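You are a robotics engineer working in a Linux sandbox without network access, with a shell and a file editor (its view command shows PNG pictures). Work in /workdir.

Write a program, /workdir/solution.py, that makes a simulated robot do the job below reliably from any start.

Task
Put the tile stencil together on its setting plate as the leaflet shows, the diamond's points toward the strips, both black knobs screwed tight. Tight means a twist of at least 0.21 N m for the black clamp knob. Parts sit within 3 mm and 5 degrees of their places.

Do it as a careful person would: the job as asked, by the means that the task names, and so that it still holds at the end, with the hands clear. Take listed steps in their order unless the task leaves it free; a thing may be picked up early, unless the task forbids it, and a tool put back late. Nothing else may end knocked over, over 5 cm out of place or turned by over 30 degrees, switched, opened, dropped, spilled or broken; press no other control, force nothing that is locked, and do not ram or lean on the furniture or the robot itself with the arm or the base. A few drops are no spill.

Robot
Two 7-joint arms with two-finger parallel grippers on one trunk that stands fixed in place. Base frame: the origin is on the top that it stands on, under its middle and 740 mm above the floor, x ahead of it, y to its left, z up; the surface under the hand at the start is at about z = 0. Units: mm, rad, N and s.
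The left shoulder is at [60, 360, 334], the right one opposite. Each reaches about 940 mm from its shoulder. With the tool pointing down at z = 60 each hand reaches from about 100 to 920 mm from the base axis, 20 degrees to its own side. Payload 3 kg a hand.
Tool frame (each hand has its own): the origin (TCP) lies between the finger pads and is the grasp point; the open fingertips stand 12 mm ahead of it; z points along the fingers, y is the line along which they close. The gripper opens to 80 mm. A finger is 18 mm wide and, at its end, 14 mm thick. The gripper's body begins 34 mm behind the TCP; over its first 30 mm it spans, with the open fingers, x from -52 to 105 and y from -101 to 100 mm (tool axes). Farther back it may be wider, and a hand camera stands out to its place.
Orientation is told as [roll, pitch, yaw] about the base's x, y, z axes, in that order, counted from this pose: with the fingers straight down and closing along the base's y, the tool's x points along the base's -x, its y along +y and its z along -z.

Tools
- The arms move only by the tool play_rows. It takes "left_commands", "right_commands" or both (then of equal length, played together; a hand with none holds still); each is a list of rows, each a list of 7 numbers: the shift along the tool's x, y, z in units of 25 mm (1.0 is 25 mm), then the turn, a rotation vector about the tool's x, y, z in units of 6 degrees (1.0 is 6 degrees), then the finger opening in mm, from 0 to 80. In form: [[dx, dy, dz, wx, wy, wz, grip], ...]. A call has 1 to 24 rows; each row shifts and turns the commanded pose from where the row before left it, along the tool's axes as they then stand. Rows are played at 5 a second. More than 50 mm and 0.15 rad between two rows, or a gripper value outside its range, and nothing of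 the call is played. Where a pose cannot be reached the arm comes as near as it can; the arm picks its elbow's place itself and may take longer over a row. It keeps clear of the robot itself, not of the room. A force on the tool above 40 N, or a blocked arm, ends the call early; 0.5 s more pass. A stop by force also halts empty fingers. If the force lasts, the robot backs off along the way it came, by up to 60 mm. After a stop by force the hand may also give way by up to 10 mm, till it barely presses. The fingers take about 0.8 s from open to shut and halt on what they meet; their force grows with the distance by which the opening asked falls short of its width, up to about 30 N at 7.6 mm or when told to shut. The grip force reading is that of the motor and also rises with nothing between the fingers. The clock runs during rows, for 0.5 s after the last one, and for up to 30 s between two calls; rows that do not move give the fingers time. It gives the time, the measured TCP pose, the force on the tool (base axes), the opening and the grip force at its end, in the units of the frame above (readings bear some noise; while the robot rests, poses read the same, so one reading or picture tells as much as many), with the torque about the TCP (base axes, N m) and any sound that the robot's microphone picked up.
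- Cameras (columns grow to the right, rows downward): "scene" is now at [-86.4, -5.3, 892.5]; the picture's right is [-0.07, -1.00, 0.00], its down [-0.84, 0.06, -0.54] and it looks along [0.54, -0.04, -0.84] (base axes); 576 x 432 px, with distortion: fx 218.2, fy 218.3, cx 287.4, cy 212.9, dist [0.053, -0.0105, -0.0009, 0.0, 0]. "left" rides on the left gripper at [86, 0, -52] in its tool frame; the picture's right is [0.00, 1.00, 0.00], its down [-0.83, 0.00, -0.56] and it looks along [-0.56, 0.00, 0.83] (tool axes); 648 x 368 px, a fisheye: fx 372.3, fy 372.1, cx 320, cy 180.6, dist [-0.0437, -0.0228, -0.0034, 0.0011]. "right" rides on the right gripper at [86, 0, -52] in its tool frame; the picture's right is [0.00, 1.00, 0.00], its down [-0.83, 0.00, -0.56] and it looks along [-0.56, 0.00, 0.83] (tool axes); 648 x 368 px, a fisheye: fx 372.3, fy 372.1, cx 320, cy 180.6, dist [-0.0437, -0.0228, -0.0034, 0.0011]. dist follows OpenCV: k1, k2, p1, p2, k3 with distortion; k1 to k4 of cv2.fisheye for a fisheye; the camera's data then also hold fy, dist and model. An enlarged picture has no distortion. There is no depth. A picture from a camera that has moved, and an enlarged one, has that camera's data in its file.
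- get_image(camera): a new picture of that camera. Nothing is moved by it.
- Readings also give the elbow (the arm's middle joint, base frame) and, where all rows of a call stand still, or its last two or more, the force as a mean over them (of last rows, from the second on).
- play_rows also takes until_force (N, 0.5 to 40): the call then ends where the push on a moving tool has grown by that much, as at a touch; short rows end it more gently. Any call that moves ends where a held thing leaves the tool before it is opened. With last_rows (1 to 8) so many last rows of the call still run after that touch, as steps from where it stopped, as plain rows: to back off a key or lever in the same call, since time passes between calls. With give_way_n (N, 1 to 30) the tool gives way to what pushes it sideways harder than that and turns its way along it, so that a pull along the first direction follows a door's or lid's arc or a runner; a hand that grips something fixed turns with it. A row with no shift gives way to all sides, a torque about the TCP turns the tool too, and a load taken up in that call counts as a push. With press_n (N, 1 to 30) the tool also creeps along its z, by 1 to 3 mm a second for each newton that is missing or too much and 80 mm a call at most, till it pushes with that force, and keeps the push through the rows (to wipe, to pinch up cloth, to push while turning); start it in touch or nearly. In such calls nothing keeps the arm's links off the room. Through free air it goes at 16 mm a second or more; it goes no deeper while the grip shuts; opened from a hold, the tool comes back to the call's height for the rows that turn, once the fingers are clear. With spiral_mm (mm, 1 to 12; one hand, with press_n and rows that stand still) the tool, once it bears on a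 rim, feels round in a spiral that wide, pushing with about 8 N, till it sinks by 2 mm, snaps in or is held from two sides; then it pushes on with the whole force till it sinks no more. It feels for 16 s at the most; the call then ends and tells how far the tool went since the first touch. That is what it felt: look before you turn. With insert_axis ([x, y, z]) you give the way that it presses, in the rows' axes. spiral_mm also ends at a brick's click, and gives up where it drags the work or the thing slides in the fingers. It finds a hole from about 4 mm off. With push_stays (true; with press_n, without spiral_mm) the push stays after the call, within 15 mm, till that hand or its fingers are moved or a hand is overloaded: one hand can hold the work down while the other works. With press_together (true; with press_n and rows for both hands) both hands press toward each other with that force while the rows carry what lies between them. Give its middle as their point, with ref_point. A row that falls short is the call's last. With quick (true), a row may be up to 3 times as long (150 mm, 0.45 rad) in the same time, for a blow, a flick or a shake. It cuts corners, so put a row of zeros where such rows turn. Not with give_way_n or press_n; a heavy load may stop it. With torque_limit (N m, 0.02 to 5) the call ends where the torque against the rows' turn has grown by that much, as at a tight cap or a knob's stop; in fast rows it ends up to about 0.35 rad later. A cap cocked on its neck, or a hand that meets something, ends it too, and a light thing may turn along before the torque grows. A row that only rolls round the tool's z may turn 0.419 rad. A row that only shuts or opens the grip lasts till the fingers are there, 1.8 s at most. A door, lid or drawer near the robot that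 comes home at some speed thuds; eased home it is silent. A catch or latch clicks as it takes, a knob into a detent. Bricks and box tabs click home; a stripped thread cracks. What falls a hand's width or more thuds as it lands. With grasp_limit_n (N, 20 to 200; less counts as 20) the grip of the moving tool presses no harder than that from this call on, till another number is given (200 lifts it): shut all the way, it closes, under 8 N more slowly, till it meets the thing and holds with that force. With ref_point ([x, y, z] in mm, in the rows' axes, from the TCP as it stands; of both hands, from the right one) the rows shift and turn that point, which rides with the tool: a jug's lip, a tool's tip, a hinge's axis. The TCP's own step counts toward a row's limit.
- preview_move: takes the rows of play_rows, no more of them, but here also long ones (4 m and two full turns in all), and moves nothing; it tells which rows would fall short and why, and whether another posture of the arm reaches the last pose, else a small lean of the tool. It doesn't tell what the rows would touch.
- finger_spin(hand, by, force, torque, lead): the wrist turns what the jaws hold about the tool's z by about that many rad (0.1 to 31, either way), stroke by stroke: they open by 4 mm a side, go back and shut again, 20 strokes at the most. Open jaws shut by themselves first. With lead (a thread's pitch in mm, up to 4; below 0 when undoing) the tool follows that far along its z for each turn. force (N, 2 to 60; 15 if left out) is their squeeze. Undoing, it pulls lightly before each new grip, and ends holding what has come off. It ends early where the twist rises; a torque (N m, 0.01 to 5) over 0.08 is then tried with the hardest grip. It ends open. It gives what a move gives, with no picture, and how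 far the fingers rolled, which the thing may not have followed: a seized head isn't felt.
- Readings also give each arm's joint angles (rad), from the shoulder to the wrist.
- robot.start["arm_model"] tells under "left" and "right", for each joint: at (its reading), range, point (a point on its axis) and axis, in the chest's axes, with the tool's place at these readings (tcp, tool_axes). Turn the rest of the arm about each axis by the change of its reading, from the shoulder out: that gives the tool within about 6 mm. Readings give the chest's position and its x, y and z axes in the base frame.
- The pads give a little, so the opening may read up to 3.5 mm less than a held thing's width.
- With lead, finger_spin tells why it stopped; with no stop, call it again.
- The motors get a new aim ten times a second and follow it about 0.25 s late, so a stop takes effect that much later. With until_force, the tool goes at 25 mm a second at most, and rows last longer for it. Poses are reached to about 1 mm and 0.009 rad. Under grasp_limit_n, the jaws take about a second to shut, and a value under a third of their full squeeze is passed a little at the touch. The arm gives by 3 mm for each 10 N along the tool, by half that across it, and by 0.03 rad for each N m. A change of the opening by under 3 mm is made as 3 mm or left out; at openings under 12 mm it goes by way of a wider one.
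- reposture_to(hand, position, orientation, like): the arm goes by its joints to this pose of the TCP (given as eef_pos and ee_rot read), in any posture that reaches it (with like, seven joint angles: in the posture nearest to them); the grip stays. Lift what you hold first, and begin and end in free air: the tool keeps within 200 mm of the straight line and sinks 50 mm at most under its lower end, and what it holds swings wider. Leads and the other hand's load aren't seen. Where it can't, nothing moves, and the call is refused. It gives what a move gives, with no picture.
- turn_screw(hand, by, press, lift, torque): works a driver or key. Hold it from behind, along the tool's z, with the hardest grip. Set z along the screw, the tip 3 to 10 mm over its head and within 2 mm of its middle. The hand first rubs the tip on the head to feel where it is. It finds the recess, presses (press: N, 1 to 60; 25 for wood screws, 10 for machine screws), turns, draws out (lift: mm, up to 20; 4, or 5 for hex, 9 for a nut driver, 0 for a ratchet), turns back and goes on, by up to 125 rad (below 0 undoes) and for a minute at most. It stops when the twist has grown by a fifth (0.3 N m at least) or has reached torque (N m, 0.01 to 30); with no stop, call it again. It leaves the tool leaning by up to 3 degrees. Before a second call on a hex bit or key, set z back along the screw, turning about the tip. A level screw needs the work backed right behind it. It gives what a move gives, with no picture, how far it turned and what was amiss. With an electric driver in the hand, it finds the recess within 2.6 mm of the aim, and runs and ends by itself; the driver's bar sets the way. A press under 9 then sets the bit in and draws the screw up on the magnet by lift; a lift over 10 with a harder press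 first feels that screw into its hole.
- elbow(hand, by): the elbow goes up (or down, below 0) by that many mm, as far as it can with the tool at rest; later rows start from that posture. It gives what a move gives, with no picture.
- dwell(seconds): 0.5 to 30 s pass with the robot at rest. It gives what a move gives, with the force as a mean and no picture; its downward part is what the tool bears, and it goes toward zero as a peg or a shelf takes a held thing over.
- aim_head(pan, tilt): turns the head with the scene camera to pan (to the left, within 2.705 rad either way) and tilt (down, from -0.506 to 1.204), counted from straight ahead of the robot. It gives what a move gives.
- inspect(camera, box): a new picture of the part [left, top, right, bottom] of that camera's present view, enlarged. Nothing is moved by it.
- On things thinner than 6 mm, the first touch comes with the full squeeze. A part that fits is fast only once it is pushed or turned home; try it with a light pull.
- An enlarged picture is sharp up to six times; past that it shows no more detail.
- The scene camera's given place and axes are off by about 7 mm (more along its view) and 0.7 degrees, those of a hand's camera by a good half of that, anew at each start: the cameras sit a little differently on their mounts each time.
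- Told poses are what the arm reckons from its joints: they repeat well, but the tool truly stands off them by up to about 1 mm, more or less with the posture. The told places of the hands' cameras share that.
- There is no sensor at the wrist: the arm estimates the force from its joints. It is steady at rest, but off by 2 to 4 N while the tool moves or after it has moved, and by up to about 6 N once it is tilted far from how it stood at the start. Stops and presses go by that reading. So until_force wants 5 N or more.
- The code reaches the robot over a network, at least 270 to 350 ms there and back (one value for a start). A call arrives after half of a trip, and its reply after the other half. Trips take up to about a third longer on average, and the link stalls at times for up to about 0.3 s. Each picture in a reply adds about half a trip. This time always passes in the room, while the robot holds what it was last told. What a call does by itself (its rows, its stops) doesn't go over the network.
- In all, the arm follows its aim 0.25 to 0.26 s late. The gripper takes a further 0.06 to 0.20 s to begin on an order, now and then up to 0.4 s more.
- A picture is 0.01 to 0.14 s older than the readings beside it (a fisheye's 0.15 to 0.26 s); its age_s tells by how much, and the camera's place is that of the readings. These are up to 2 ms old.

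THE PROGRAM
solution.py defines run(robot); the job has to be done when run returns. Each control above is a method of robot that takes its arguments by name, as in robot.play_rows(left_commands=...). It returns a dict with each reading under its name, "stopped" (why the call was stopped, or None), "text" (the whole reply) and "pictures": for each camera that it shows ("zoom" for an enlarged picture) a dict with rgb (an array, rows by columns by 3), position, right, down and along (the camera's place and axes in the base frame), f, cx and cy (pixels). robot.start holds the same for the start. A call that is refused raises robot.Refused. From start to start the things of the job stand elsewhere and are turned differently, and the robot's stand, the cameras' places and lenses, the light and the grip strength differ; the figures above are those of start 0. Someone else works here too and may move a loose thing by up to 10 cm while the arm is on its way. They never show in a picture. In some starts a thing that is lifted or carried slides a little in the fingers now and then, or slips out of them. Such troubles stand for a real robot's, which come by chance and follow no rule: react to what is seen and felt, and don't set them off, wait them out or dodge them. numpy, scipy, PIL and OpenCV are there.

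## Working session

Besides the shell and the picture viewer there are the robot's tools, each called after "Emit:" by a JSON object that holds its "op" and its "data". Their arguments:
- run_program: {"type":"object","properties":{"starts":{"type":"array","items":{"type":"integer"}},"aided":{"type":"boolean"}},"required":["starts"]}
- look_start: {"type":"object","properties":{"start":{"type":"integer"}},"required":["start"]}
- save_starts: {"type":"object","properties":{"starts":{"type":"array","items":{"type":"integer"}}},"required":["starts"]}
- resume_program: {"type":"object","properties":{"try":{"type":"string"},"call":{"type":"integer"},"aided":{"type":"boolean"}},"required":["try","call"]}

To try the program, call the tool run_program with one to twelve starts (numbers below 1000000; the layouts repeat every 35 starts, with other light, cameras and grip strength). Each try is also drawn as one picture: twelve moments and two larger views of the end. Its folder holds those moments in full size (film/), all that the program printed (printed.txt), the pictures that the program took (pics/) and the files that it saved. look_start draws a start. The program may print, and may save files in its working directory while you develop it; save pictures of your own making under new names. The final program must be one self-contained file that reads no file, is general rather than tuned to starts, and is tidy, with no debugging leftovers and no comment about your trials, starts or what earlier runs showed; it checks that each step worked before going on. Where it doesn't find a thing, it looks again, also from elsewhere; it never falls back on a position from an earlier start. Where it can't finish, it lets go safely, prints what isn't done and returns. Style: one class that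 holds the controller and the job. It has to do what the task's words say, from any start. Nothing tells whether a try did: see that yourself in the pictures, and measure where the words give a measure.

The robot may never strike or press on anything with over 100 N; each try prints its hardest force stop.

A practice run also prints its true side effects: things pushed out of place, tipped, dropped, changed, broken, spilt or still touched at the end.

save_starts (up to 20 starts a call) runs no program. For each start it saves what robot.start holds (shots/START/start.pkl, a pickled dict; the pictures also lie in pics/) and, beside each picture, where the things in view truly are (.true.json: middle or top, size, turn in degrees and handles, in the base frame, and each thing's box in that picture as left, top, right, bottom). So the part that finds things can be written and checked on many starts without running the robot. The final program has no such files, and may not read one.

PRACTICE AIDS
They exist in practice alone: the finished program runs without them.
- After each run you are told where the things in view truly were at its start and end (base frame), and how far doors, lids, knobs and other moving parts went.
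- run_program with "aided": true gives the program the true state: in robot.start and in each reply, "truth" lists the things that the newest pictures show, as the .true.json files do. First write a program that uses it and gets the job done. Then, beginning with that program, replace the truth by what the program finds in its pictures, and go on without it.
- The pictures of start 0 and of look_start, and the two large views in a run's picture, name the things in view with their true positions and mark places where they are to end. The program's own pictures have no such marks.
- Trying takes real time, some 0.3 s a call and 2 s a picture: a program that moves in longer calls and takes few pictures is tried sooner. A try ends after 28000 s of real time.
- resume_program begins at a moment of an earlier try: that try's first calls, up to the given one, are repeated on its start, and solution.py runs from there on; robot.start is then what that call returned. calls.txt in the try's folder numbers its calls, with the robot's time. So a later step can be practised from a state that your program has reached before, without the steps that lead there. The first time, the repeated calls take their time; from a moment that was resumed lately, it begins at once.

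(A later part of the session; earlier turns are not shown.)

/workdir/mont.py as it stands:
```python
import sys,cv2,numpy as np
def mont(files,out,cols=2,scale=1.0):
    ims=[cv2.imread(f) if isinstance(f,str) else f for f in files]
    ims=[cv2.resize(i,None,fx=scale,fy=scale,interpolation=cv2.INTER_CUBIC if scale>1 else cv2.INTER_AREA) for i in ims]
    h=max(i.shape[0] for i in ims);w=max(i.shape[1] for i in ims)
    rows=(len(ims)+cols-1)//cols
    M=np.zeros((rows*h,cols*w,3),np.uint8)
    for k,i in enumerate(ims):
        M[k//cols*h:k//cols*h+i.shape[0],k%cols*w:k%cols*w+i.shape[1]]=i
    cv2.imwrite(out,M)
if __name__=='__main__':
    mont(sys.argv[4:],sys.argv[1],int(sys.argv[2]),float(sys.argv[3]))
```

Emit:
{"op": "run_program", "data": {"starts": [0,3,4,9,13,17,23,24], "aided": true}}

```text
start 0: the program ran to its end; ended at 50 s after 25 calls; force stops 0; side effects: none; picture: runs/008_start0/film.png
truly, at the start (base frame, mm): setting plate middle [385.0, 156.0, 19.0], turned -10.0 degrees; stencil frame middle [460.0, -216.0, 30.0], turned -12.0 degrees; brass strip middle [248.0, 415.0, 23.0], turned -90.0 degrees; copper strip middle [303.0, 415.0, 23.0], turned -90.0 degrees; brass strip middle [413.0, 415.0, 23.0], turned -90.0 degrees; copper strip middle [358.0, 415.0, 23.0], turned -90.0 degrees; brass ring middle [239.0, -85.0, 23.0], turned -23.0 degrees; brass ring middle [303.0, -92.0, 23.0], turned -90.0 degrees; brass ring middle [249.0, -20.0, 23.0], turned -94.0 degrees; brass ring middle [159.0, -33.0, 11.0], turned 54.0 degrees; copper diamond middle [165.0, -142.0, 17.0], turned 44.0 degrees; stencil handle middle [559.0, 431.0, 33.0], turned 18.0 degrees; black clamp knob middle [184.0, -279.0, 11.0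], turned -112.0 degrees; black clamp knob middle [242.0, -170.0, 22.0], turned -172.0 degrees; stencil leaflet middle [639.0, 156.0, 133.0], turned -92.0 degrees; stencil ware board middle [353.0, 150.0, 10.0], turned -90.0 degrees
truly, at the end (base frame, mm): setting plate middle [385.0, 156.0, 19.0], turned -10.0 degrees; stencil frame middle [460.0, -216.0, 30.0], turned -12.0 degrees; brass ring middle [239.0, -85.0, 23.0], turned -23.0 degrees; brass ring middle [303.0, -92.0, 23.0], turned -90.0 degrees; brass ring middle [249.0, -20.0, 23.0], turned -94.0 degrees; brass ring middle [159.0, -33.0, 11.0], turned 54.0 degrees; copper diamond middle [165.0, -142.0, 17.0], turned 44.0 degrees; stencil handle middle [559.0, 431.0, 33.0], turned 18.0 degrees; black clamp knob middle [184.0, -279.0, 11.0], turned -112.0 degrees; black clamp knob middle [242.0, -170.0, 22.0], turned -172.0 degrees; teal t-shirt middle [126.0, -616.0, 46.0], its own corners (two of the hem, then the upper outer ends) [[225.0, -659.0, 2.0], [193.0, -640.0, 2.0], [223.0, -576.0, 31.0], [222.0, -590.0, 4.0]], the middle of its top edge [68.0, -595.0, 79.0], 12% lying open
stencil handle [559. 431.  33.] True [ 0.031  0.201 -0.171  2.484  0.077  0.461 -0.206] [-0.15  0.2   0.    2.49 -0.    0.46 -0.15] 
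brass strip [248. 415.  23.] False [ 1.925  1.199 -1.693  3.033  1.412  1.215  0.098] None []
copper strip [303. 415.  23.] False [ 1.918  1.391 -1.635  3.033  1.491  1.398 -0.379] None []
brass ring [249. -20.  23.] False [ 1.92   1.389 -1.634  3.032  1.491  1.398 -0.372] [ 1.11  0.12  0.    2.65 -0.    0.37  0.02] []
copper diamond [ 165. -142.   17.] False [ 2.601  0.665 -1.241  2.32   0.929  0.819  0.293] [ 1.36  0.32 -0.    2.35 -0.    0.47  0.93] []
black clamp knob [ 242. -170.   22.] True [ 2.215  0.716 -0.979  2.122  0.887  0.789 -0.456] [ 1.24  0.4  -0.    2.18 -0.    0.55  0.13] 
stencil frame [ 460. -216.   30.] True [ 1.799  0.883 -1.051  1.651  0.841  1.127 -0.148] [ 0.98  0.54 -0.    1.71 -0.    0.9   0.31] 
black clamp knob [ 184. -279.   11.] False [ 1.766  0.621 -0.478  1.794  0.379  0.82   0.195] [ 1.38  0.63 -0.    1.81 -0.    0.7   0.44] []

start 3: the program ran to its end; ended at 44 s after 23 calls; force stops 0; side effects: none; picture: runs/008_start3/film.png
truly, at the start (base frame, mm): setting plate middle [353.0, 100.0, 19.0], turned -90.0 degrees; stencil frame middle [386.0, -319.0, 31.0], turned 97.0 degrees; brass strip middle [248.0, 365.0, 23.0], turned -90.0 degrees; copper strip middle [303.0, 365.0, 23.0], turned -90.0 degrees; brass strip middle [413.0, 365.0, 23.0], turned -90.0 degrees; copper strip middle [358.0, 365.0, 23.0], turned -90.0 degrees; brass ring middle [271.0, -49.0, 23.0], turned -146.0 degrees; brass ring middle [303.0, -142.0, 23.0], turned -90.0 degrees; brass ring middle [196.0, -41.0, 23.0], turned 173.0 degrees; brass ring middle [217.0, -149.0, 23.0], turned -47.0 degrees; copper diamond middle [249.0, -243.0, 23.0], turned 122.0 degrees; stencil handle middle [513.0, 441.0, 37.0], turned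 -92.0 degrees; black clamp knob middle [141.0, -239.0, 10.0], turned 94.0 degrees; black clamp knob middle [212.0, -304.0, 22.0], turned -123.0 degrees; stencil leaflet middle [643.0, 115.0, 133.0], turned -89.0 degrees; stencil ware board middle [353.0, 100.0, 10.0], turned -90.0 degrees
truly, at the end (base frame, mm): setting plate middle [353.0, 100.0, 19.0], turned -90.0 degrees; stencil frame middle [386.0, -319.0, 31.0], turned 97.0 degrees; brass strip middle [413.0, 365.0, 23.0], turned -90.0 degrees; brass ring middle [271.0, -49.0, 23.0], turned -146.0 degrees; brass ring middle [303.0, -142.0, 23.0], turned -90.0 degrees; brass ring middle [196.0, -41.0, 23.0], turned 173.0 degrees; brass ring middle [217.0, -149.0, 23.0], turned -47.0 degrees; copper diamond middle [249.0, -243.0, 23.0], turned 122.0 degrees; stencil handle middle [513.0, 441.0, 37.0], turned -92.0 degrees; black clamp knob middle [141.0, -239.0, 10.0], turned 94.0 degrees; black clamp knob middle [212.0, -304.0, 22.0], turned -123.0 degrees; stencil ware board middle [353.0, 100.0, 10.0], turned -90.0 degrees
stencil handle [513. 441.  37.] True [ 0.033  0.094 -0.215  2.63   0.052  0.419 -0.229] [-0.19  0.09 -0.    2.63  0.    0.42 -0.19] 
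brass strip [248. 365.  23.] False [ 0.707 -0.571 -1.108  3.032 -0.977  0.625 -0.436] None []
copper strip [303. 365.  23.] False [ 0.703 -0.576 -1.105  3.032 -0.974  0.632 -0.447] None []
brass ring [196. -41.  23.] True [ 1.965  0.164 -0.67   2.642  0.262  0.384 -0.04 ] [ 1.24  0.12 -0.    2.65 -0.    0.37  0.15] 
black clamp knob [ 141. -239.   10.] False [ 1.981  0.461 -0.578  2.107  0.398  0.682  0.267] [ 1.44  0.53 -0.    2.01 -0.    0.6   0.61] []
copper diamond [ 249. -243.   23.] True [ 1.738  0.632 -0.499  1.888  0.436  0.726 -0.136] [ 1.27  0.56 -0.    1.9  -0.    0.68  0.14] 
stencil frame [ 386. -319.   31.] True [ 1.527  0.773 -0.538  1.421  0.417  1.061 -0.124] [ 1.13  0.7  -0.    1.43 -0.    1.01  0.09]

start 4: the program ran to its end; ended at 49 s after 27 calls; force stops 0; side effects: none; picture: runs/008_start4/film.png
truly, at the start (base frame, mm): setting plate middle [353.0, 150.0, 19.0], turned -90.0 degrees; stencil frame middle [434.0, -206.0, 31.0], turned 172.0 degrees; brass strip middle [248.0, 415.0, 23.0], turned -90.0 degrees; copper strip middle [303.0, 415.0, 23.0], turned -90.0 degrees; brass strip middle [413.0, 415.0, 23.0], turned -90.0 degrees; copper strip middle [358.0, 415.0, 23.0], turned -90.0 degrees; brass ring middle [299.0, 3.0, 23.0], turned -113.0 degrees; brass ring middle [272.0, -96.0, 23.0], turned 50.0 degrees; brass ring middle [178.0, -14.0, 19.0], turned -168.0 degrees; brass ring middle [171.0, -99.0, 18.0], turned -21.0 degrees; copper diamond middle [176.0, -178.0, 18.0], turned -86.0 degrees; stencil handle middle [559.0, 472.0, 25.0], turned -107.0 degrees; black clamp knob middle [262.0, -193.0, 22.0], turned -72.0 degrees; black clamp knob middle [158.0, -262.0, 10.0], turned -134.0 degrees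; stencil leaflet middle [635.0, 150.0, 133.0], turned -90.0 degrees
truly, at the end (base frame, mm): setting plate middle [353.0, 150.0, 19.0], turned -90.0 degrees; stencil frame middle [434.0, -206.0, 31.0], turned 172.0 degrees; brass ring middle [299.0, 3.0, 23.0], turned -113.0 degrees; brass ring middle [272.0, -96.0, 23.0], turned 50.0 degrees; brass ring middle [178.0, -14.0, 19.0], turned -168.0 degrees; brass ring middle [171.0, -99.0, 18.0], turned -21.0 degrees; copper diamond middle [176.0, -178.0, 18.0], turned -86.0 degrees; black clamp knob middle [262.0, -193.0, 22.0], turned -72.0 degrees; black clamp knob middle [158.0, -262.0, 10.0], turned -134.0 degrees; stencil ware board middle [353.0, 150.0, 10.0], turned -90.0 degrees; stencil leaflet middle [635.0, 150.0, 133.0], turned -90.0 degrees
stencil handle [559. 472.  25.] True [-0.014  0.241 -0.204  2.459  0.115  0.452 -0.318] [-0.23  0.23 -0.    2.46 -0.    0.45 -0.23] 
brass strip [248. 415.  23.] False [ 0.527 -0.581 -1.11   3.033 -0.969  0.634 -0.754] None []
copper strip [303. 415.  23.] False [ 0.527 -0.583 -1.11   3.035 -0.97   0.634 -0.77 ] None []
brass ring [299.   3.  23.] True [ 1.602  0.159 -0.579  2.627  0.237  0.389  0.438] [ 0.98  0.13 -0.    2.63 -0.    0.38  0.61] 
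brass ring [178. -14.  19.] True [ 1.728  0.072 -0.443  2.747  0.108  0.333  0.183] [ 1.26  0.07 -0.    2.75 -0.    0.32  0.26] 
brass ring [171. -99.  18.] True [ 1.791  0.255 -0.422  2.485  0.257  0.436  0.103] [ 1.33  0.23 -0.    2.49 -0.    0.42  0.29] 
copper diamond [ 176. -178.   18.] True [ 1.766  0.424 -0.393  2.21   0.309  0.557  0.105] [ 1.36  0.39 -0.    2.22 -0.    0.53  0.32] 
black clamp knob [ 262. -193.   22.] True [ 1.726  0.536 -0.51   2.054  0.428  0.656  0.595] [ 1.22  0.47 -0.    2.08 -0.    0.6   0.88] 
stencil frame [ 434. -206.   31.] True [ 1.543  0.592 -0.602  1.749  0.405  0.932  0.639] [ 1.02  0.5  -0.    1.77 -0.    0.87  0.89]

start 9: the program ran to its end; ended at 48 s after 24 calls; force stops 0; side effects: none; picture: runs/008_start9/film.png
truly, at the start (base frame, mm): setting plate middle [406.0, 183.0, 19.0], turned 97.0 degrees; stencil frame middle [464.0, -194.0, 31.0], turned 98.0 degrees; brass strip middle [248.0, 415.0, 23.0], turned -90.0 degrees; copper strip middle [303.0, 415.0, 23.0], turned -90.0 degrees; brass strip middle [413.0, 415.0, 23.0], turned -90.0 degrees; copper strip middle [358.0, 415.0, 23.0], turned -90.0 degrees; brass ring middle [282.0, 22.0, 23.0], turned -72.0 degrees; brass ring middle [150.0, -112.0, 11.0], turned 108.0 degrees; brass ring middle [138.0, 16.0, 11.0], turned 89.0 degrees; brass ring middle [283.0, -86.0, 23.0], turned -26.0 degrees; copper diamond middle [309.0, -231.0, 23.0], turned 27.0 degrees; stencil handle middle [531.0, 465.0, 35.0], turned -56.0 degrees; black clamp knob middle [160.0, -174.0, 10.0], turned -56.0 degrees; black clamp knob middle [162.0, -273.0, 10.0], turned 28.0 degrees; stencil leaflet middle [640.0, 145.0, 133.0], turned -90.0 degrees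; stencil ware board middle [353.0, 150.0, 10.0], turned -90.0 degrees
truly, at the end (base frame, mm): setting plate middle [406.0, 183.0, 19.0], turned 97.0 degrees; stencil frame middle [464.0, -194.0, 31.0], turned 98.0 degrees; brass strip middle [248.0, 415.0, 23.0], turned -90.0 degrees; copper strip middle [303.0, 415.0, 23.0], turned -90.0 degrees; brass strip middle [413.0, 415.0, 23.0], turned -90.0 degrees; copper strip middle [358.0, 415.0, 23.0], turned -90.0 degrees; brass ring middle [282.0, 22.0, 23.0], turned -72.0 degrees; brass ring middle [150.0, -112.0, 11.0], turned 108.0 degrees; brass ring middle [138.0, 16.0, 11.0], turned 89.0 degrees; brass ring middle [283.0, -86.0, 23.0], turned -26.0 degrees; copper diamond middle [309.0, -231.0, 23.0], turned 27.0 degrees; stencil handle middle [531.0, 465.0, 35.0], turned -56.0 degrees; black clamp knob middle [160.0, -174.0, 10.0], turned -56.0 degrees; black clamp knob middle [162.0, -273.0, 10.0], turned 28.0 degrees; stencil ware board middle [353.0, 150.0, 10.0], turned -90.0 degrees; teal t-shirt middle [126.0, -616.0, 46.0], its own corners (two of the hem, then the upper outer ends) [[225.0, -659.0, 2.0], [193.0, -640.0, 2.0], [223.0, -576.0, 31.0], [222.0, -590.0, 4.0]], the middle of its top edge [68.0, -595.0, 79.0], 12% lying open
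stencil handle [531. 465.  35.] True [ 0.003  0.152 -0.225  2.559  0.08   0.436 -0.293] [-0.23  0.15 -0.    2.56  0.    0.44 -0.23] 
brass strip [248. 415.  23.] False [ 1.887  1.429 -1.621  3.032  1.504  1.438  0.038] None []
copper strip [303. 415.  23.] False [ 1.89   1.473 -1.611  3.032  1.517  1.48  -0.169] None []
brass ring [282.  22.  23.] False [ 1.894  1.473 -1.613  3.032  1.517  1.48  -0.164] [ 0.99  0.08 -0.    2.71  0.    0.35  0.64] []
black clamp knob [ 160. -174.   10.] True [ 2.309  0.632 -0.887  2.194  0.806  0.682  0.15 ] [ 1.39  0.4  -0.    2.24 -0.    0.5   0.69] 
stencil frame [ 464. -194.   31.] True [ 1.775  0.77  -0.974  1.733  0.726  1.042  0.04 ] [ 0.96  0.5  -0.    1.77 -0.    0.87  0.47] 
copper diamond [ 309. -231.   23.] True [ 1.88   0.777 -0.778  1.822  0.714  0.848 -0.34 ] [ 1.17  0.58 -0.    1.86 -0.    0.7   0.09]

start 13: the program ran to its end; ended at 44 s after 25 calls; force stops 0; side effects: none; picture: runs/008_start13/film.png
truly, at the start (base frame, mm): setting plate middle [399.0, 46.0, 19.0], turned -4.0 degrees; stencil frame middle [428.0, -215.0, 31.0], turned -90.0 degrees; brass strip middle [248.0, 315.0, 23.0], turned -90.0 degrees; copper strip middle [303.0, 315.0, 23.0], turned -90.0 degrees; brass strip middle [413.0, 315.0, 23.0], turned -90.0 degrees; copper strip middle [358.0, 315.0, 23.0], turned -90.0 degrees; brass ring middle [154.0, -156.0, 11.0], turned -142.0 degrees; brass ring middle [303.0, -192.0, 23.0], turned -90.0 degrees; brass ring middle [298.0, -121.0, 23.0], turned 48.0 degrees; brass ring middle [245.0, -217.0, 23.0], turned -92.0 degrees; copper diamond middle [307.0, -276.0, 23.0], turned -22.0 degrees; stencil handle middle [544.0, 347.0, 35.0], turned 10.0 degrees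; black clamp knob middle [207.0, -308.0, 22.0], turned -104.0 degrees; black clamp knob middle [207.0, -381.0, 11.0], turned 138.0 degrees; stencil leaflet middle [635.0, 50.0, 133.0], turned -90.0 degrees; stencil ware board middle [353.0, 50.0, 10.0], turned -90.0 degrees
truly, at the end (base frame, mm): setting plate middle [399.0, 46.0, 19.0], turned -4.0 degrees; stencil frame middle [428.0, -215.0, 31.0], turned -90.0 degrees; brass ring middle [154.0, -156.0, 11.0], turned -142.0 degrees; brass ring middle [303.0, -192.0, 23.0], turned -90.0 degrees; brass ring middle [298.0, -121.0, 23.0], turned 48.0 degrees; brass ring middle [245.0, -217.0, 23.0], turned -92.0 degrees; copper diamond middle [307.0, -276.0, 23.0], turned -22.0 degrees; black clamp knob middle [207.0, -308.0, 22.0], turned -104.0 degrees; black clamp knob middle [207.0, -381.0, 11.0], turned 138.0 degrees; stencil ware board middle [353.0, 50.0, 10.0], turned -90.0 degrees; teal t-shirt middle [126.0, -716.0, 46.0], its own corners (two of the hem, then the upper outer ends) [[225.0, -759.0, 2.0], [193.0, -740.0, 2.0], [223.0, -676.0, 31.0], [222.0, -690.0, 4.0]], the middle of its top edge [68.0, -695.0, 79.0], 12% lying open
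stencil handle [544. 347.  35.] True [ 0.11   0.147 -0.077  2.557  0.035  0.436  0.003] [0.03 0.15 0.   2.55 0.   0.44 0.03] 
brass strip [248. 315.  23.] False [-0.763 -1.04   1.393  3.033  1.335  1.059 -1.791] None []
copper strip [303. 315.  23.] False [-0.777 -1.175  1.436  3.033  1.395  1.189 -1.862] None []
brass ring [ 298. -121.   23.] True [-0.864 -0.859  1.97   2.182  1.091  0.909 -0.269] [1.11 0.35 0.   2.27 0.   0.52 0.43] 
stencil frame [ 428. -215.   31.] True [-1.185 -0.991  1.937  1.676  0.993  1.21   0.41 ] [1.04 0.52 0.   1.74 0.   0.88 0.95] 
copper diamond [ 307. -276.   23.] True [-1.241 -0.951  2.269  1.613  0.841  0.997  0.37 ] [1.2  0.69 0.   1.67 0.   0.78 0.83] 
black clamp knob [ 207. -308.   22.] False [-1.541 -0.679  2.813  1.658  0.271  0.85   0.744] [1.35 0.7  0.   1.66 0.   0.78 0.93] []
black clamp knob [ 207. -381.   11.] False [-1.541 -0.679  2.815  1.658  0.271  0.852  0.742] [1.38 0.95 0.   1.23 0.   0.96 0.75] []

start 17: the program ran to its end; ended at 42 s after 23 calls; force stops 0; side effects: none; picture: runs/008_start17/film.png
truly, at the start (base frame, mm): setting plate middle [354.0, 122.0, 19.0], turned 180.0 degrees; stencil frame middle [428.0, -215.0, 31.0], turned -90.0 degrees; brass strip middle [248.0, 315.0, 23.0], turned -90.0 degrees; copper strip middle [303.0, 315.0, 23.0], turned -90.0 degrees; brass strip middle [413.0, 315.0, 23.0], turned -90.0 degrees; copper strip middle [358.0, 315.0, 23.0], turned -90.0 degrees; brass ring middle [154.0, -146.0, 11.0], turned -75.0 degrees; brass ring middle [303.0, -192.0, 23.0], turned -90.0 degrees; brass ring middle [231.0, -120.0, 23.0], turned -90.0 degrees; brass ring middle [231.0, -192.0, 23.0], turned -90.0 degrees; copper diamond middle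 [174.0, -333.0, 17.0], turned 94.0 degrees; stencil handle middle [485.0, 340.0, 37.0], turned 103.0 degrees; black clamp knob middle [143.0, -254.0, 10.0], turned -169.0 degrees; black clamp knob middle [244.0, -248.0, 22.0], turned -165.0 degrees; stencil leaflet middle [635.0, 50.0, 133.0], turned -90.0 degrees; stencil ware board middle [353.0, 50.0, 10.0], turned -90.0 degrees
truly, at the end (base frame, mm): setting plate middle [354.0, 122.0, 19.0], turned 180.0 degrees; stencil frame middle [428.0, -215.0, 31.0], turned -90.0 degrees; brass ring middle [154.0, -146.0, 11.0], turned -75.0 degrees; brass ring middle [303.0, -192.0, 23.0], turned -90.0 degrees; brass ring middle [231.0, -120.0, 23.0], turned -90.0 degrees; brass ring middle [231.0, -192.0, 23.0], turned -90.0 degrees; copper diamond middle [174.0, -333.0, 17.0], turned 94.0 degrees; black clamp knob middle [143.0, -254.0, 10.0], turned -169.0 degrees; black clamp knob middle [244.0, -248.0, 22.0], turned -165.0 degrees; stencil ware board middle [353.0, 50.0, 10.0], turned -90.0 degrees
stencil handle [485. 340.  37.] True [ 0.131  0.012 -0.079  2.744  0.017  0.384  0.037] [ 0.05  0.01  0.    2.74 -0.    0.39  0.05] 
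brass strip [248. 315.  23.] False [-0.782 -1.11   1.417  3.033  1.372  1.133 -1.688] None []
copper strip [303. 315.  23.] False [-0.785 -1.143  1.429  3.033  1.388  1.162 -1.632] None []
brass ring [ 231. -120.   23.] True [-0.733 -0.721  2.007  2.286  0.998  0.794  0.307] [ 1.23  0.29  0.    2.37 -0.    0.48  0.98] 
stencil frame [ 428. -215.   31.] True [-1.269 -0.813  2.098  1.745  0.799  1.073 -0.208] [ 1.01  0.48 -0.    1.8  -0.    0.86  0.26] 
black clamp knob [ 244. -248.   22.] True [-1.077 -0.838  2.26   1.829  0.829  0.895 -0.382] [ 1.28  0.57 -0.    1.89 -0.    0.68  0.11] 
copper diamond [ 174. -333.   17.] False [-1.457 -0.639  2.745  1.749  0.323  0.82   0.291] [ 1.41  0.76  0.    1.56 -0.    0.82  0.98] []

start 23: the program ran to its end; ended at 50 s after 27 calls; force stops 0; side effects: none; picture: runs/008_start23/film.png
truly, at the start (base frame, mm): setting plate middle [337.0, 161.0, 19.0], turned 71.0 degrees; stencil frame middle [464.0, -185.0, 31.0], turned -93.0 degrees; brass strip middle [248.0, 415.0, 23.0], turned -90.0 degrees; copper strip middle [303.0, 415.0, 23.0], turned -90.0 degrees; brass strip middle [413.0, 415.0, 23.0], turned -90.0 degrees; copper strip middle [358.0, 415.0, 23.0], turned -90.0 degrees; brass ring middle [303.0, -20.0, 23.0], turned -90.0 degrees; brass ring middle [303.0, -92.0, 23.0], turned -90.0 degrees; brass ring middle [158.0, -40.0, 11.0], turned 33.0 degrees; brass ring middle [169.0, -113.0, 17.0], turned -17.0 degrees; copper diamond middle [303.0, -165.0, 23.0], turned -62.0 degrees; stencil handle middle [476.0, 480.0, 37.0], turned -111.0 degrees; black clamp knob middle [245.0, -281.0, 13.0], turned 97.0 degrees; black clamp knob middle [221.0, -217.0, 22.0], turned 80.0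 degrees; stencil leaflet middle [647.0, 166.0, 133.0], turned -90.0 degrees; stencil ware board middle [353.0, 150.0, 10.0], turned -90.0 degrees
truly, at the end (base frame, mm): setting plate middle [337.0, 161.0, 19.0], turned 71.0 degrees; stencil frame middle [464.0, -185.0, 31.0], turned -93.0 degrees; brass strip middle [248.0, 415.0, 23.0], turned -90.0 degrees; copper strip middle [303.0, 415.0, 23.0], turned -90.0 degrees; brass strip middle [413.0, 415.0, 23.0], turned -90.0 degrees; copper strip middle [358.0, 415.0, 23.0], turned -90.0 degrees; brass ring middle [303.0, -20.0, 23.0], turned -90.0 degrees; brass ring middle [303.0, -92.0, 23.0], turned -90.0 degrees; brass ring middle [158.0, -40.0, 11.0], turned 33.0 degrees; brass ring middle [169.0, -113.0, 17.0], turned -17.0 degrees; copper diamond middle [303.0, -165.0, 23.0], turned -62.0 degrees; stencil handle middle [476.0, 480.0, 37.0], turned -111.0 degrees; black clamp knob middle [245.0, -281.0, 13.0], turned 97.0 degrees; black clamp knob middle [221.0, -217.0, 22.0], turned 80.0 degrees; teal t-shirt middle [126.0, -616.0, 46.0], its own corners (two of the hem, then the upper outer ends) [[225.0, -659.0, 2.0], [193.0, -640.0, 2.0], [223.0, -576.0, 31.0], [222.0, -590.0, 4.0]], the middle of its top edge [68.0, -595.0, 79.0], 12% lying open
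stencil handle [476. 480.  37.] True [ 0.005  0.033 -0.304  2.717  0.033  0.393 -0.326] [-0.3   0.03  0.    2.71  0.    0.39 -0.3 ] 
brass strip [248. 415.  23.] False [-1.251 -1.189  1.445  3.033  1.405  1.199 -2.208] None []
copper strip [303. 415.  23.] False [-1.257 -1.524  1.546  3.032  1.538  1.525 -2.337] None []
brass ring [303. -20.  23.] False [-1.248 -1.503  1.536  3.026  1.525  1.506 -2.314] [1.   0.18 0.   2.56 0.   0.4  0.63] []
brass ring [ 169. -113.   17.] False [-0.471 -0.707  1.81   2.405  1.014  0.84   0.086] [1.34 0.26 0.   2.45 0.   0.43 0.87] []
copper diamond [ 303. -165.   23.] True [-0.981 -0.848  2.07   2.042  0.995  0.901 -0.141] [1.14 0.44 0.   2.12 0.   0.58 0.48] 
stencil frame [ 464. -185.   31.] True [-1.286 -0.853  2.028  1.765  0.864  1.098 -0.346] [0.94 0.47 0.   1.82 0.   0.85 0.16] 
black clamp knob [ 221. -217.   22.] True [-0.965 -0.771  2.217  1.979  0.848  0.836 -0.112] [1.3  0.49 0.   2.04 0.   0.62 0.42] 
black clamp knob [ 245. -281.   13.] True [-1.293 -0.803  2.503  1.709  0.609  0.838  0.6  ] [1.29 0.67 0.   1.74 0.   0.73 0.95]

start 24: the program ran to its end; ended at 45 s after 23 calls; force stops 0; side effects: none; picture: runs/008_start24/film.png
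truly, at the start (base frame, mm): setting plate middle [383.0, 128.0, 19.0], turned -2.0 degrees; stencil frame middle [459.0, -180.0, 31.0], turned 179.0 degrees; brass strip middle [248.0, 415.0, 23.0], turned -90.0 degrees; copper strip middle [303.0, 415.0, 23.0], turned -90.0 degrees; brass strip middle [413.0, 415.0, 23.0], turned -90.0 degrees; copper strip middle [358.0, 415.0, 23.0], turned -90.0 degrees; brass ring middle [303.0, -20.0, 23.0], turned -90.0 degrees; brass ring middle [135.0, -80.0, 11.0], turned -125.0 degrees; brass ring middle [208.0, -16.0, 23.0], turned 165.0 degrees; brass ring middle [298.0, -101.0, 23.0], turned 141.0 degrees; copper diamond middle [137.0, -185.0, 11.0], turned -62.0 degrees; stencil handle middle [478.0, 415.0, 37.0], turned -90.0 degrees; black clamp knob middle [168.0, -236.0, 13.0], turned -99.0 degrees; black clamp knob middle [310.0, -258.0, 22.0], turned 102.0 degrees; stencil leaflet middle [637.0, 166.0, 133.0], turned -90.0 degrees; stencil ware board middle [353.0, 150.0, 10.0], turned -90.0 degrees
truly, at the end (base frame, mm): setting plate middle [383.0, 128.0, 19.0], turned -2.0 degrees; stencil frame middle [459.0, -180.0, 31.0], turned 179.0 degrees; brass strip middle [413.0, 415.0, 23.0], turned -90.0 degrees; brass ring middle [303.0, -20.0, 23.0], turned -90.0 degrees; brass ring middle [135.0, -80.0, 11.0], turned -125.0 degrees; brass ring middle [208.0, -16.0, 23.0], turned 165.0 degrees; brass ring middle [298.0, -101.0, 23.0], turned 141.0 degrees; copper diamond middle [137.0, -185.0, 11.0], turned -62.0 degrees; stencil handle middle [478.0, 415.0, 37.0], turned -90.0 degrees; black clamp knob middle [168.0, -236.0, 13.0], turned -99.0 degrees; black clamp knob middle [310.0, -258.0,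 22.0], turned 102.0 degrees; teal t-shirt middle [126.0, -616.0, 46.0], its own corners (two of the hem, then the upper outer ends) [[225.0, -659.0, 2.0], [193.0, -640.0, 2.0], [223.0, -576.0, 31.0], [222.0, -590.0, 4.0]], the middle of its top edge [68.0, -595.0, 79.0], 12% lying open; stencil ware board middle [353.0, 150.0, 10.0], turned -90.0 degrees
brass strip [248. 415.  23.] False [-0.916 -1.145  1.002  3.033  0.967  1.204  0.283] None []
copper strip [303. 415.  23.] False [-0.916 -1.145  1.     3.033  0.965  1.204  0.283] None []
stencil handle [478. 415.  37.] True [-1.676 -0.412  1.689  2.693  0.84   0.564 -0.73 ] [-0.14  0.01  0.    2.75  0.    0.38 -0.14] 
brass ring [208. -16.  23.] True [-0.463 -0.518  1.826  2.634  0.988  0.613 -0.374] [1.2  0.08 0.   2.71 0.   0.35 0.32] 
stencil frame [ 459. -180.   31.] True [-1.257 -0.855  2.018  1.78   0.869  1.096 -0.014] [ 0.96  0.46  0.    1.83 -0.    0.85  0.5 ] 
copper diamond [ 137. -185.   11.] True [-0.867 -0.606  2.325  2.173  0.737  0.667 -0.358] [1.43 0.41 0.   2.22 0.   0.51 0.14] 
black clamp knob [ 168. -236.   13.] False [-0.888 -0.627  2.26   2.039  0.681  0.801 -0.072] [ 1.39  0.52  0.    2.01 -0.    0.61  0.48] []
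```

```bash
cd /workdir && ls && cat build.sh dv.py
```

```text
__pycache__
build.sh
cal.py
cal2.py
core.py
dv.py
lib0.py
meas.py
meas2.py
meas3.py
mont.py
pics
runs
shots
solution.py
src
start0
tab.py
v
#!/bin/bash
cd /workdir; cat src/[0-9]*.py > core.py
# dev helpers
import pickle,numpy as np,cv2,glob,time,json
import core as K
from core import *
from mont import mont
np.set_printoptions(suppress=True,linewidth=200,precision=2)
def camT(p): return pose(p['position'],Rotation.from_matrix(np.c_[p['right'],p['down'],p['along']]).as_matrix())
def draw(view,items,scale=1,others=()):
    im=cv2.resize(np.clip(view.rgb[...,::-1],0,255).astype(np.uint8),None,fx=scale,fy=scale,interpolation=cv2.INTER_CUBIC)
    for k,(m,T) in enumerate(items):
        oth=[apply(T2,m2.triangles) for j,(m2,T2) in enumerate(items) if j!=k]+list(others)
        i=seen_edges(view,m,T,oth,3000)
        for u in (project(view,apply(T,m.edge[i]))+.5)*scale-.5:
            cv2.circle(im,(int(u[0]*16),int(u[1]*16)),16,[(255,0,255),(0,255,0),(255,255,0),(0,0,255)][k%4],-1,cv2.LINE_AA,4)
    return im
def desc(T): return f'{T[:3,3].round(2)} yaw {np.degrees(yaw_of(T)):.2f} tilt {np.degrees(tilt_of(T)):.2f}'
```

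```bash
cd /workdir && cat src/10_geom.py src/20_models.py
```

```text
"""Assembles the tile stencil on its setting plate.

Parts are found by colour and shape, and measured by fitting the edges of their
models to the pictures. Lengths are in mm, angles in rad, poses are 4 x 4 matrices.
"""
import itertools
from types import SimpleNamespace as Record

import cv2
import numpy as np
from scipy.spatial import cKDTree
from scipy.spatial.transform import Rotation

# ---------------------------------------------------------------- poses

X, Y, Z = np.eye(3)
TOOL_DOWN = np.diag([-1.0, 1.0, -1.0])
inv = np.linalg.inv
norm = np.linalg.norm


def turn(vector):
    return cv2.Rodrigues(np.asarray(vector, float))[0]


def turn_of(rotation):
    return Rotation.from_matrix(rotation[:3, :3]).as_rotvec()


def pose(place=(0, 0, 0), rotation=None):
    result = np.eye(4)
    result[:3, 3] = place
    if rotation is not None:
        result[:3, :3] = rotation
    return result


def flat(x, y, z, yaw=0.0):
    return pose((x, y, z), turn(Z * yaw))


def apply(transform, points):
    return np.asarray(points) @ transform[:3, :3].T + transform[:3, 3]


def unit(vectors):
    return vectors / np.maximum(norm(vectors, axis=-1, keepdims=True), 1e-9)


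def yaw_of(transform):
    return np.arctan2(transform[1, 0], transform[0, 0])


def tilt_of(transform):
    return np.arccos(np.clip(transform[2, 2], -1, 1))


def between(a, b):
    """The smallest rotation that takes direction a to direction b."""
    axis = np.cross(a, b)
    angle = np.arctan2(norm(axis), a @ b)
    if norm(axis) < 1e-6:
        axis = np.cross(a, X if abs(a[0]) < 0.9 else Y)
    return turn(unit(axis) * angle)


def nudged(transform, step, centre):
    """Shifts a pose by step[:3] and turns it by step[3:] about a centre, in base axes."""
    rotation = turn(step[3:])
    return pose(centre + step[:3] - rotation @ centre, rotation) @ transform


def offset(a, b, point):
    """The shift of a point of the body, and the body's turn, from pose a to pose b."""
    return np.r_[apply(b, point) - apply(a, point), turn_of(b @ inv(a))]


def blend(a, b, share):
    rotation = a[:3, :3] @ turn(turn_of(inv(a) @ b) * share)
    return pose(a[:3, 3] + share * (b[:3, 3] - a[:3, 3]), rotation)


# ---------------------------------------------------------------- shapes

def prism(outline, low, high, place=np.eye(4)):
    """The faces of an outline drawn out along z."""
    outline = np.array(outline, float)
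    if cv2.contourArea(outline.astype(np.float32), True) < 0:
        outline = outline[::-1]
    bottom, top = (np.c_[outline, np.full(len(outline), z)] for z in (low, high))
    sides = [np.array([bottom[i - 1], bottom[i], top[i], top[i - 1]]) for i in range(len(outline))]
    return [apply(place, face) for face in [bottom[::-1], top] + sides]


def block(xs, ys, zs):
    return prism([(xs[0], ys[0]), (xs[1], ys[0]), (xs[1], ys[1]), (xs[0], ys[1])], *zs)


def wall(outline, near, far, yaw=0.0):
    """An upright outline in x and z that fills y from near to far, then turned about z."""
    return prism(outline, -far, -near, flat(0, 0, 0, yaw) @ pose(rotation=turn(X * np.pi / 2)))


def lathe(profile, sides, x=0.0, phase=0.0):
    """The faces of an anticlockwise outline in radius and height, swept round z."""
    angles = phase + np.arange(sides) * 2 * np.pi / sides
    rims = [np.c_[x + r * np.cos(angles), r * np.sin(angles), np.full(sides, z)] for r, z in profile]
    faces = []
    for k, i in itertools.product(range(len(rims)), range(sides)):
        faces.append(np.array([rims[k - 1][i - 1], rims[k - 1][i], rims[k][i], rims[k][i - 1]]))
    return faces


def triangles_of(face, normal):
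    """Cuts a flat polygon into triangles by clipping its ears."""
    corners, result = list(face), []
    while len(corners) > 3:
        for i in range(len(corners)):
            ear = np.array([corners[i - 2], corners[i - 1], corners[i]])
            inward = np.cross(normal, np.roll(ear, -1, 0) - ear)
            depth = np.array(corners) @ inward.T - (inward * ear).sum(1)
            covered = (depth > -1e-6).all(1) & (np.abs(depth) < 1e-6).sum(1).__lt__(2)
            if inward[0] @ (ear[2] - ear[0]) > 1e-6 and not covered.any():
                break
        result.append(ear)
        del corners[i - 1]
    return result + [np.array(corners)]


def mesh(*pieces, spacing=2.0):
    """Triangles, edge samples and surface samples of (colour, faces) pieces."""
    triangles, colours, edges = [], [], []
    for colour, faces in pieces:
        sides = {}
        for face in faces:
            face = face[norm(face - np.roll(face, 1, 0), axis=1) > 1e-6]
            if len(face) < 3:
                continue
            normal = unit(np.cross(face, np.roll(face, -1, 0)).sum(0))
            cut = triangles_of(face, normal)
            triangles += cut
            colours += [colour] * len(cut)
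            for a, b in zip(face, np.roll(face, -1, 0)):
                sides.setdefault(tuple(sorted((tuple(a.round(3)), tuple(b.round(3))))), []).append(normal)
        for ends, normals in sides.items():
            a, b = np.array(ends)
            bend = normals[0] @ normals[-1]
            if bend < 0.9999:
                count = max(1, round(norm(b - a) / spacing))
                edges += [np.r_[a + (b - a) * (i + 0.5) / count, unit(b - a), normals[0], normals[-1], bend < 0.8]
                          for i in range(count)]
    triangles, edges = np.array(triangles), np.array(edges)
    across = np.cross(triangles[:, 1] - triangles[:, 0], triangles[:, 2] - triangles[:, 0])
    area = np.cumsum(norm(across, axis=1)) / 2
    count = int(area[-1] / (1.5 * spacing) ** 2)
    owner = np.searchsorted(area, (np.arange(count) + 0.5) * area[-1] / count)
    u, v = np.sqrt(np.arange(count) * 0.7548777 % 1), np.arange(count) * 0.5698403 % 1
    skin = np.einsum('nk,nkd->nd', np.c_[1 - u, u * (1 - v), u * v], triangles[owner])
    corners = np.unique(triangles.reshape(-1, 3).round(3), axis=0)
    centre = (corners.min(0) + corners.max(0)) / 2
    return Record(triangles=triangles, colours=np.array(colours), edge=edges[:, :3], tangent=edges[:, 3:6],
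                  flanks=edges[:, 6:12].reshape(-1, 2, 3), sharp=edges[:, 12] > 0, skin=skin,
                  skin_normal=unit(across)[owner], skin_colour=np.array(colours)[owner],
                  cloud=np.r_[skin, edges[:, :3]], corners=corners, centre=centre,
                  radius=norm(corners - centre, axis=1).max())


# ---------------------------------------------------------------- the kit

HEIGHT = 22.0        # of the frame, the strips, the rings and the diamond
PLATE_TOP = 6.0
STRIP_AT = 24.0      # from the stencil's middle to a strip
CELL_AT = 48.25      # from the stencil's middle to a corner cell
STUD_AT = 88.0
STUD_TOP = 38.0
BAR = 4.0            # thickness of the handle's bar
KNOB_TOP = 19.0
BOARD_TOP = 12.0


def notches(level, floor):
    """The outline of two chamfered notches in an edge at z = level, from -x to +x."""
    lead = level + 1.25 * np.sign(floor - level)
    shape = [(-3.1, level), (-1.9, lead), (-1.9, floor), (1.9, floor), (1.9, lead), (3.1, level)]
    return [(x + side * STRIP_AT, z) for side in (-1, 1) for x, z in shape]


def strip_faces(tab, lower, upper):
    end = [(69.3, 0), (70.5, 1.2), (70.5, tab), (75, tab), (75, HEIGHT)]
    return wall(lower + end + upper[::-1] + [(-x, z) for x, z in end[::-1]], -1.5, 1.5)


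def frame_pieces():
    pieces = []
    for side in (0, np.pi):
        for yaw, half, floor in ((side, 75, 14.7), (side + np.pi / 2, 71, 6.7)):
            outline = [(half, HEIGHT), (half, 0), (-half, 0), (-half, HEIGHT)] + notches(HEIGHT, floor)
            pieces.append(('brass', wall(outline, 71, 75, yaw)))
        sign = np.cos(side)
        pieces.append(('brass', block((75 * sign, 98 * sign), (-9.9, 9.9), (15.5, HEIGHT))))
        stud = [(0, HEIGHT), (3, HEIGHT), (3, STUD_TOP - 1.5), (2, STUD_TOP), (0, STUD_TOP)]
        pieces.append(('steel', lathe(stud, 16, STUD_AT * sign)))
    return pieces


def plate_pieces():
    pieces = [('steel', block((-105, 105), (-105, 105), (0, PLATE_TOP)))]
    lug = [(76, PLATE_TOP), (87, PLATE_TOP), (87, 14), (78.2, 14), (76, 11.5)]
    for quarter, at in itertools.product(range(4), (-56.1, 56.1)):
        pieces.append(('steel', wall(lug, at - 9, at + 9, quarter * np.pi / 2)))
    return pieces


def handle_pieces():
    pieces = [('brass', block((-98, 98), (-9.85, 9.85), (0.2, BAR)))]
    grip = [(0, BAR), (9, BAR), (9, 16), (14, 24.5), (14, 45), (10, 50), (0, 50)]
    pieces.append(('wood', lathe(grip, 20)))
    for side in (-1, 1):
        pieces.append(('hole', lathe([(0, BAR - 0.1), (3.6, BAR - 0.1), (3.6, BAR + 0.01), (0, BAR + 0.01)], 16, side * STUD_AT)))
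    return pieces


def tube(outer, inner, low, high, sides, phase=0.0):
    return lathe([(inner, low), (outer, low), (outer, high), (inner, high)], sides, phase=phase)


MODELS = {
    'plate': mesh(*plate_pieces()),
    'frame': mesh(*frame_pieces()),
    'brass strip': mesh(('brass', strip_faces(7.0, [], notches(HEIGHT, 10.7))), spacing=1.5),
    'copper strip': mesh(('copper', strip_faces(15.0, notches(0, 11.3), [])), spacing=1.5),
    'ring': mesh(('brass', tube(22, 19.35, 0, HEIGHT, 32)), spacing=1.5),
    'diamond': mesh(('copper', tube(15.5 * 2 ** 0.5, 12.55 * 2 ** 0.5, 0, HEIGHT, 4, np.pi / 4)), spacing=1.5),
    'handle': mesh(*handle_pieces(), spacing=1.5),
    'knob': mesh(('black', tube(14, 3.4, 8, KNOB_TOP, 12)), ('brass', tube(8, 3.4, 0, 8, 16)), spacing=1.0),
}
```

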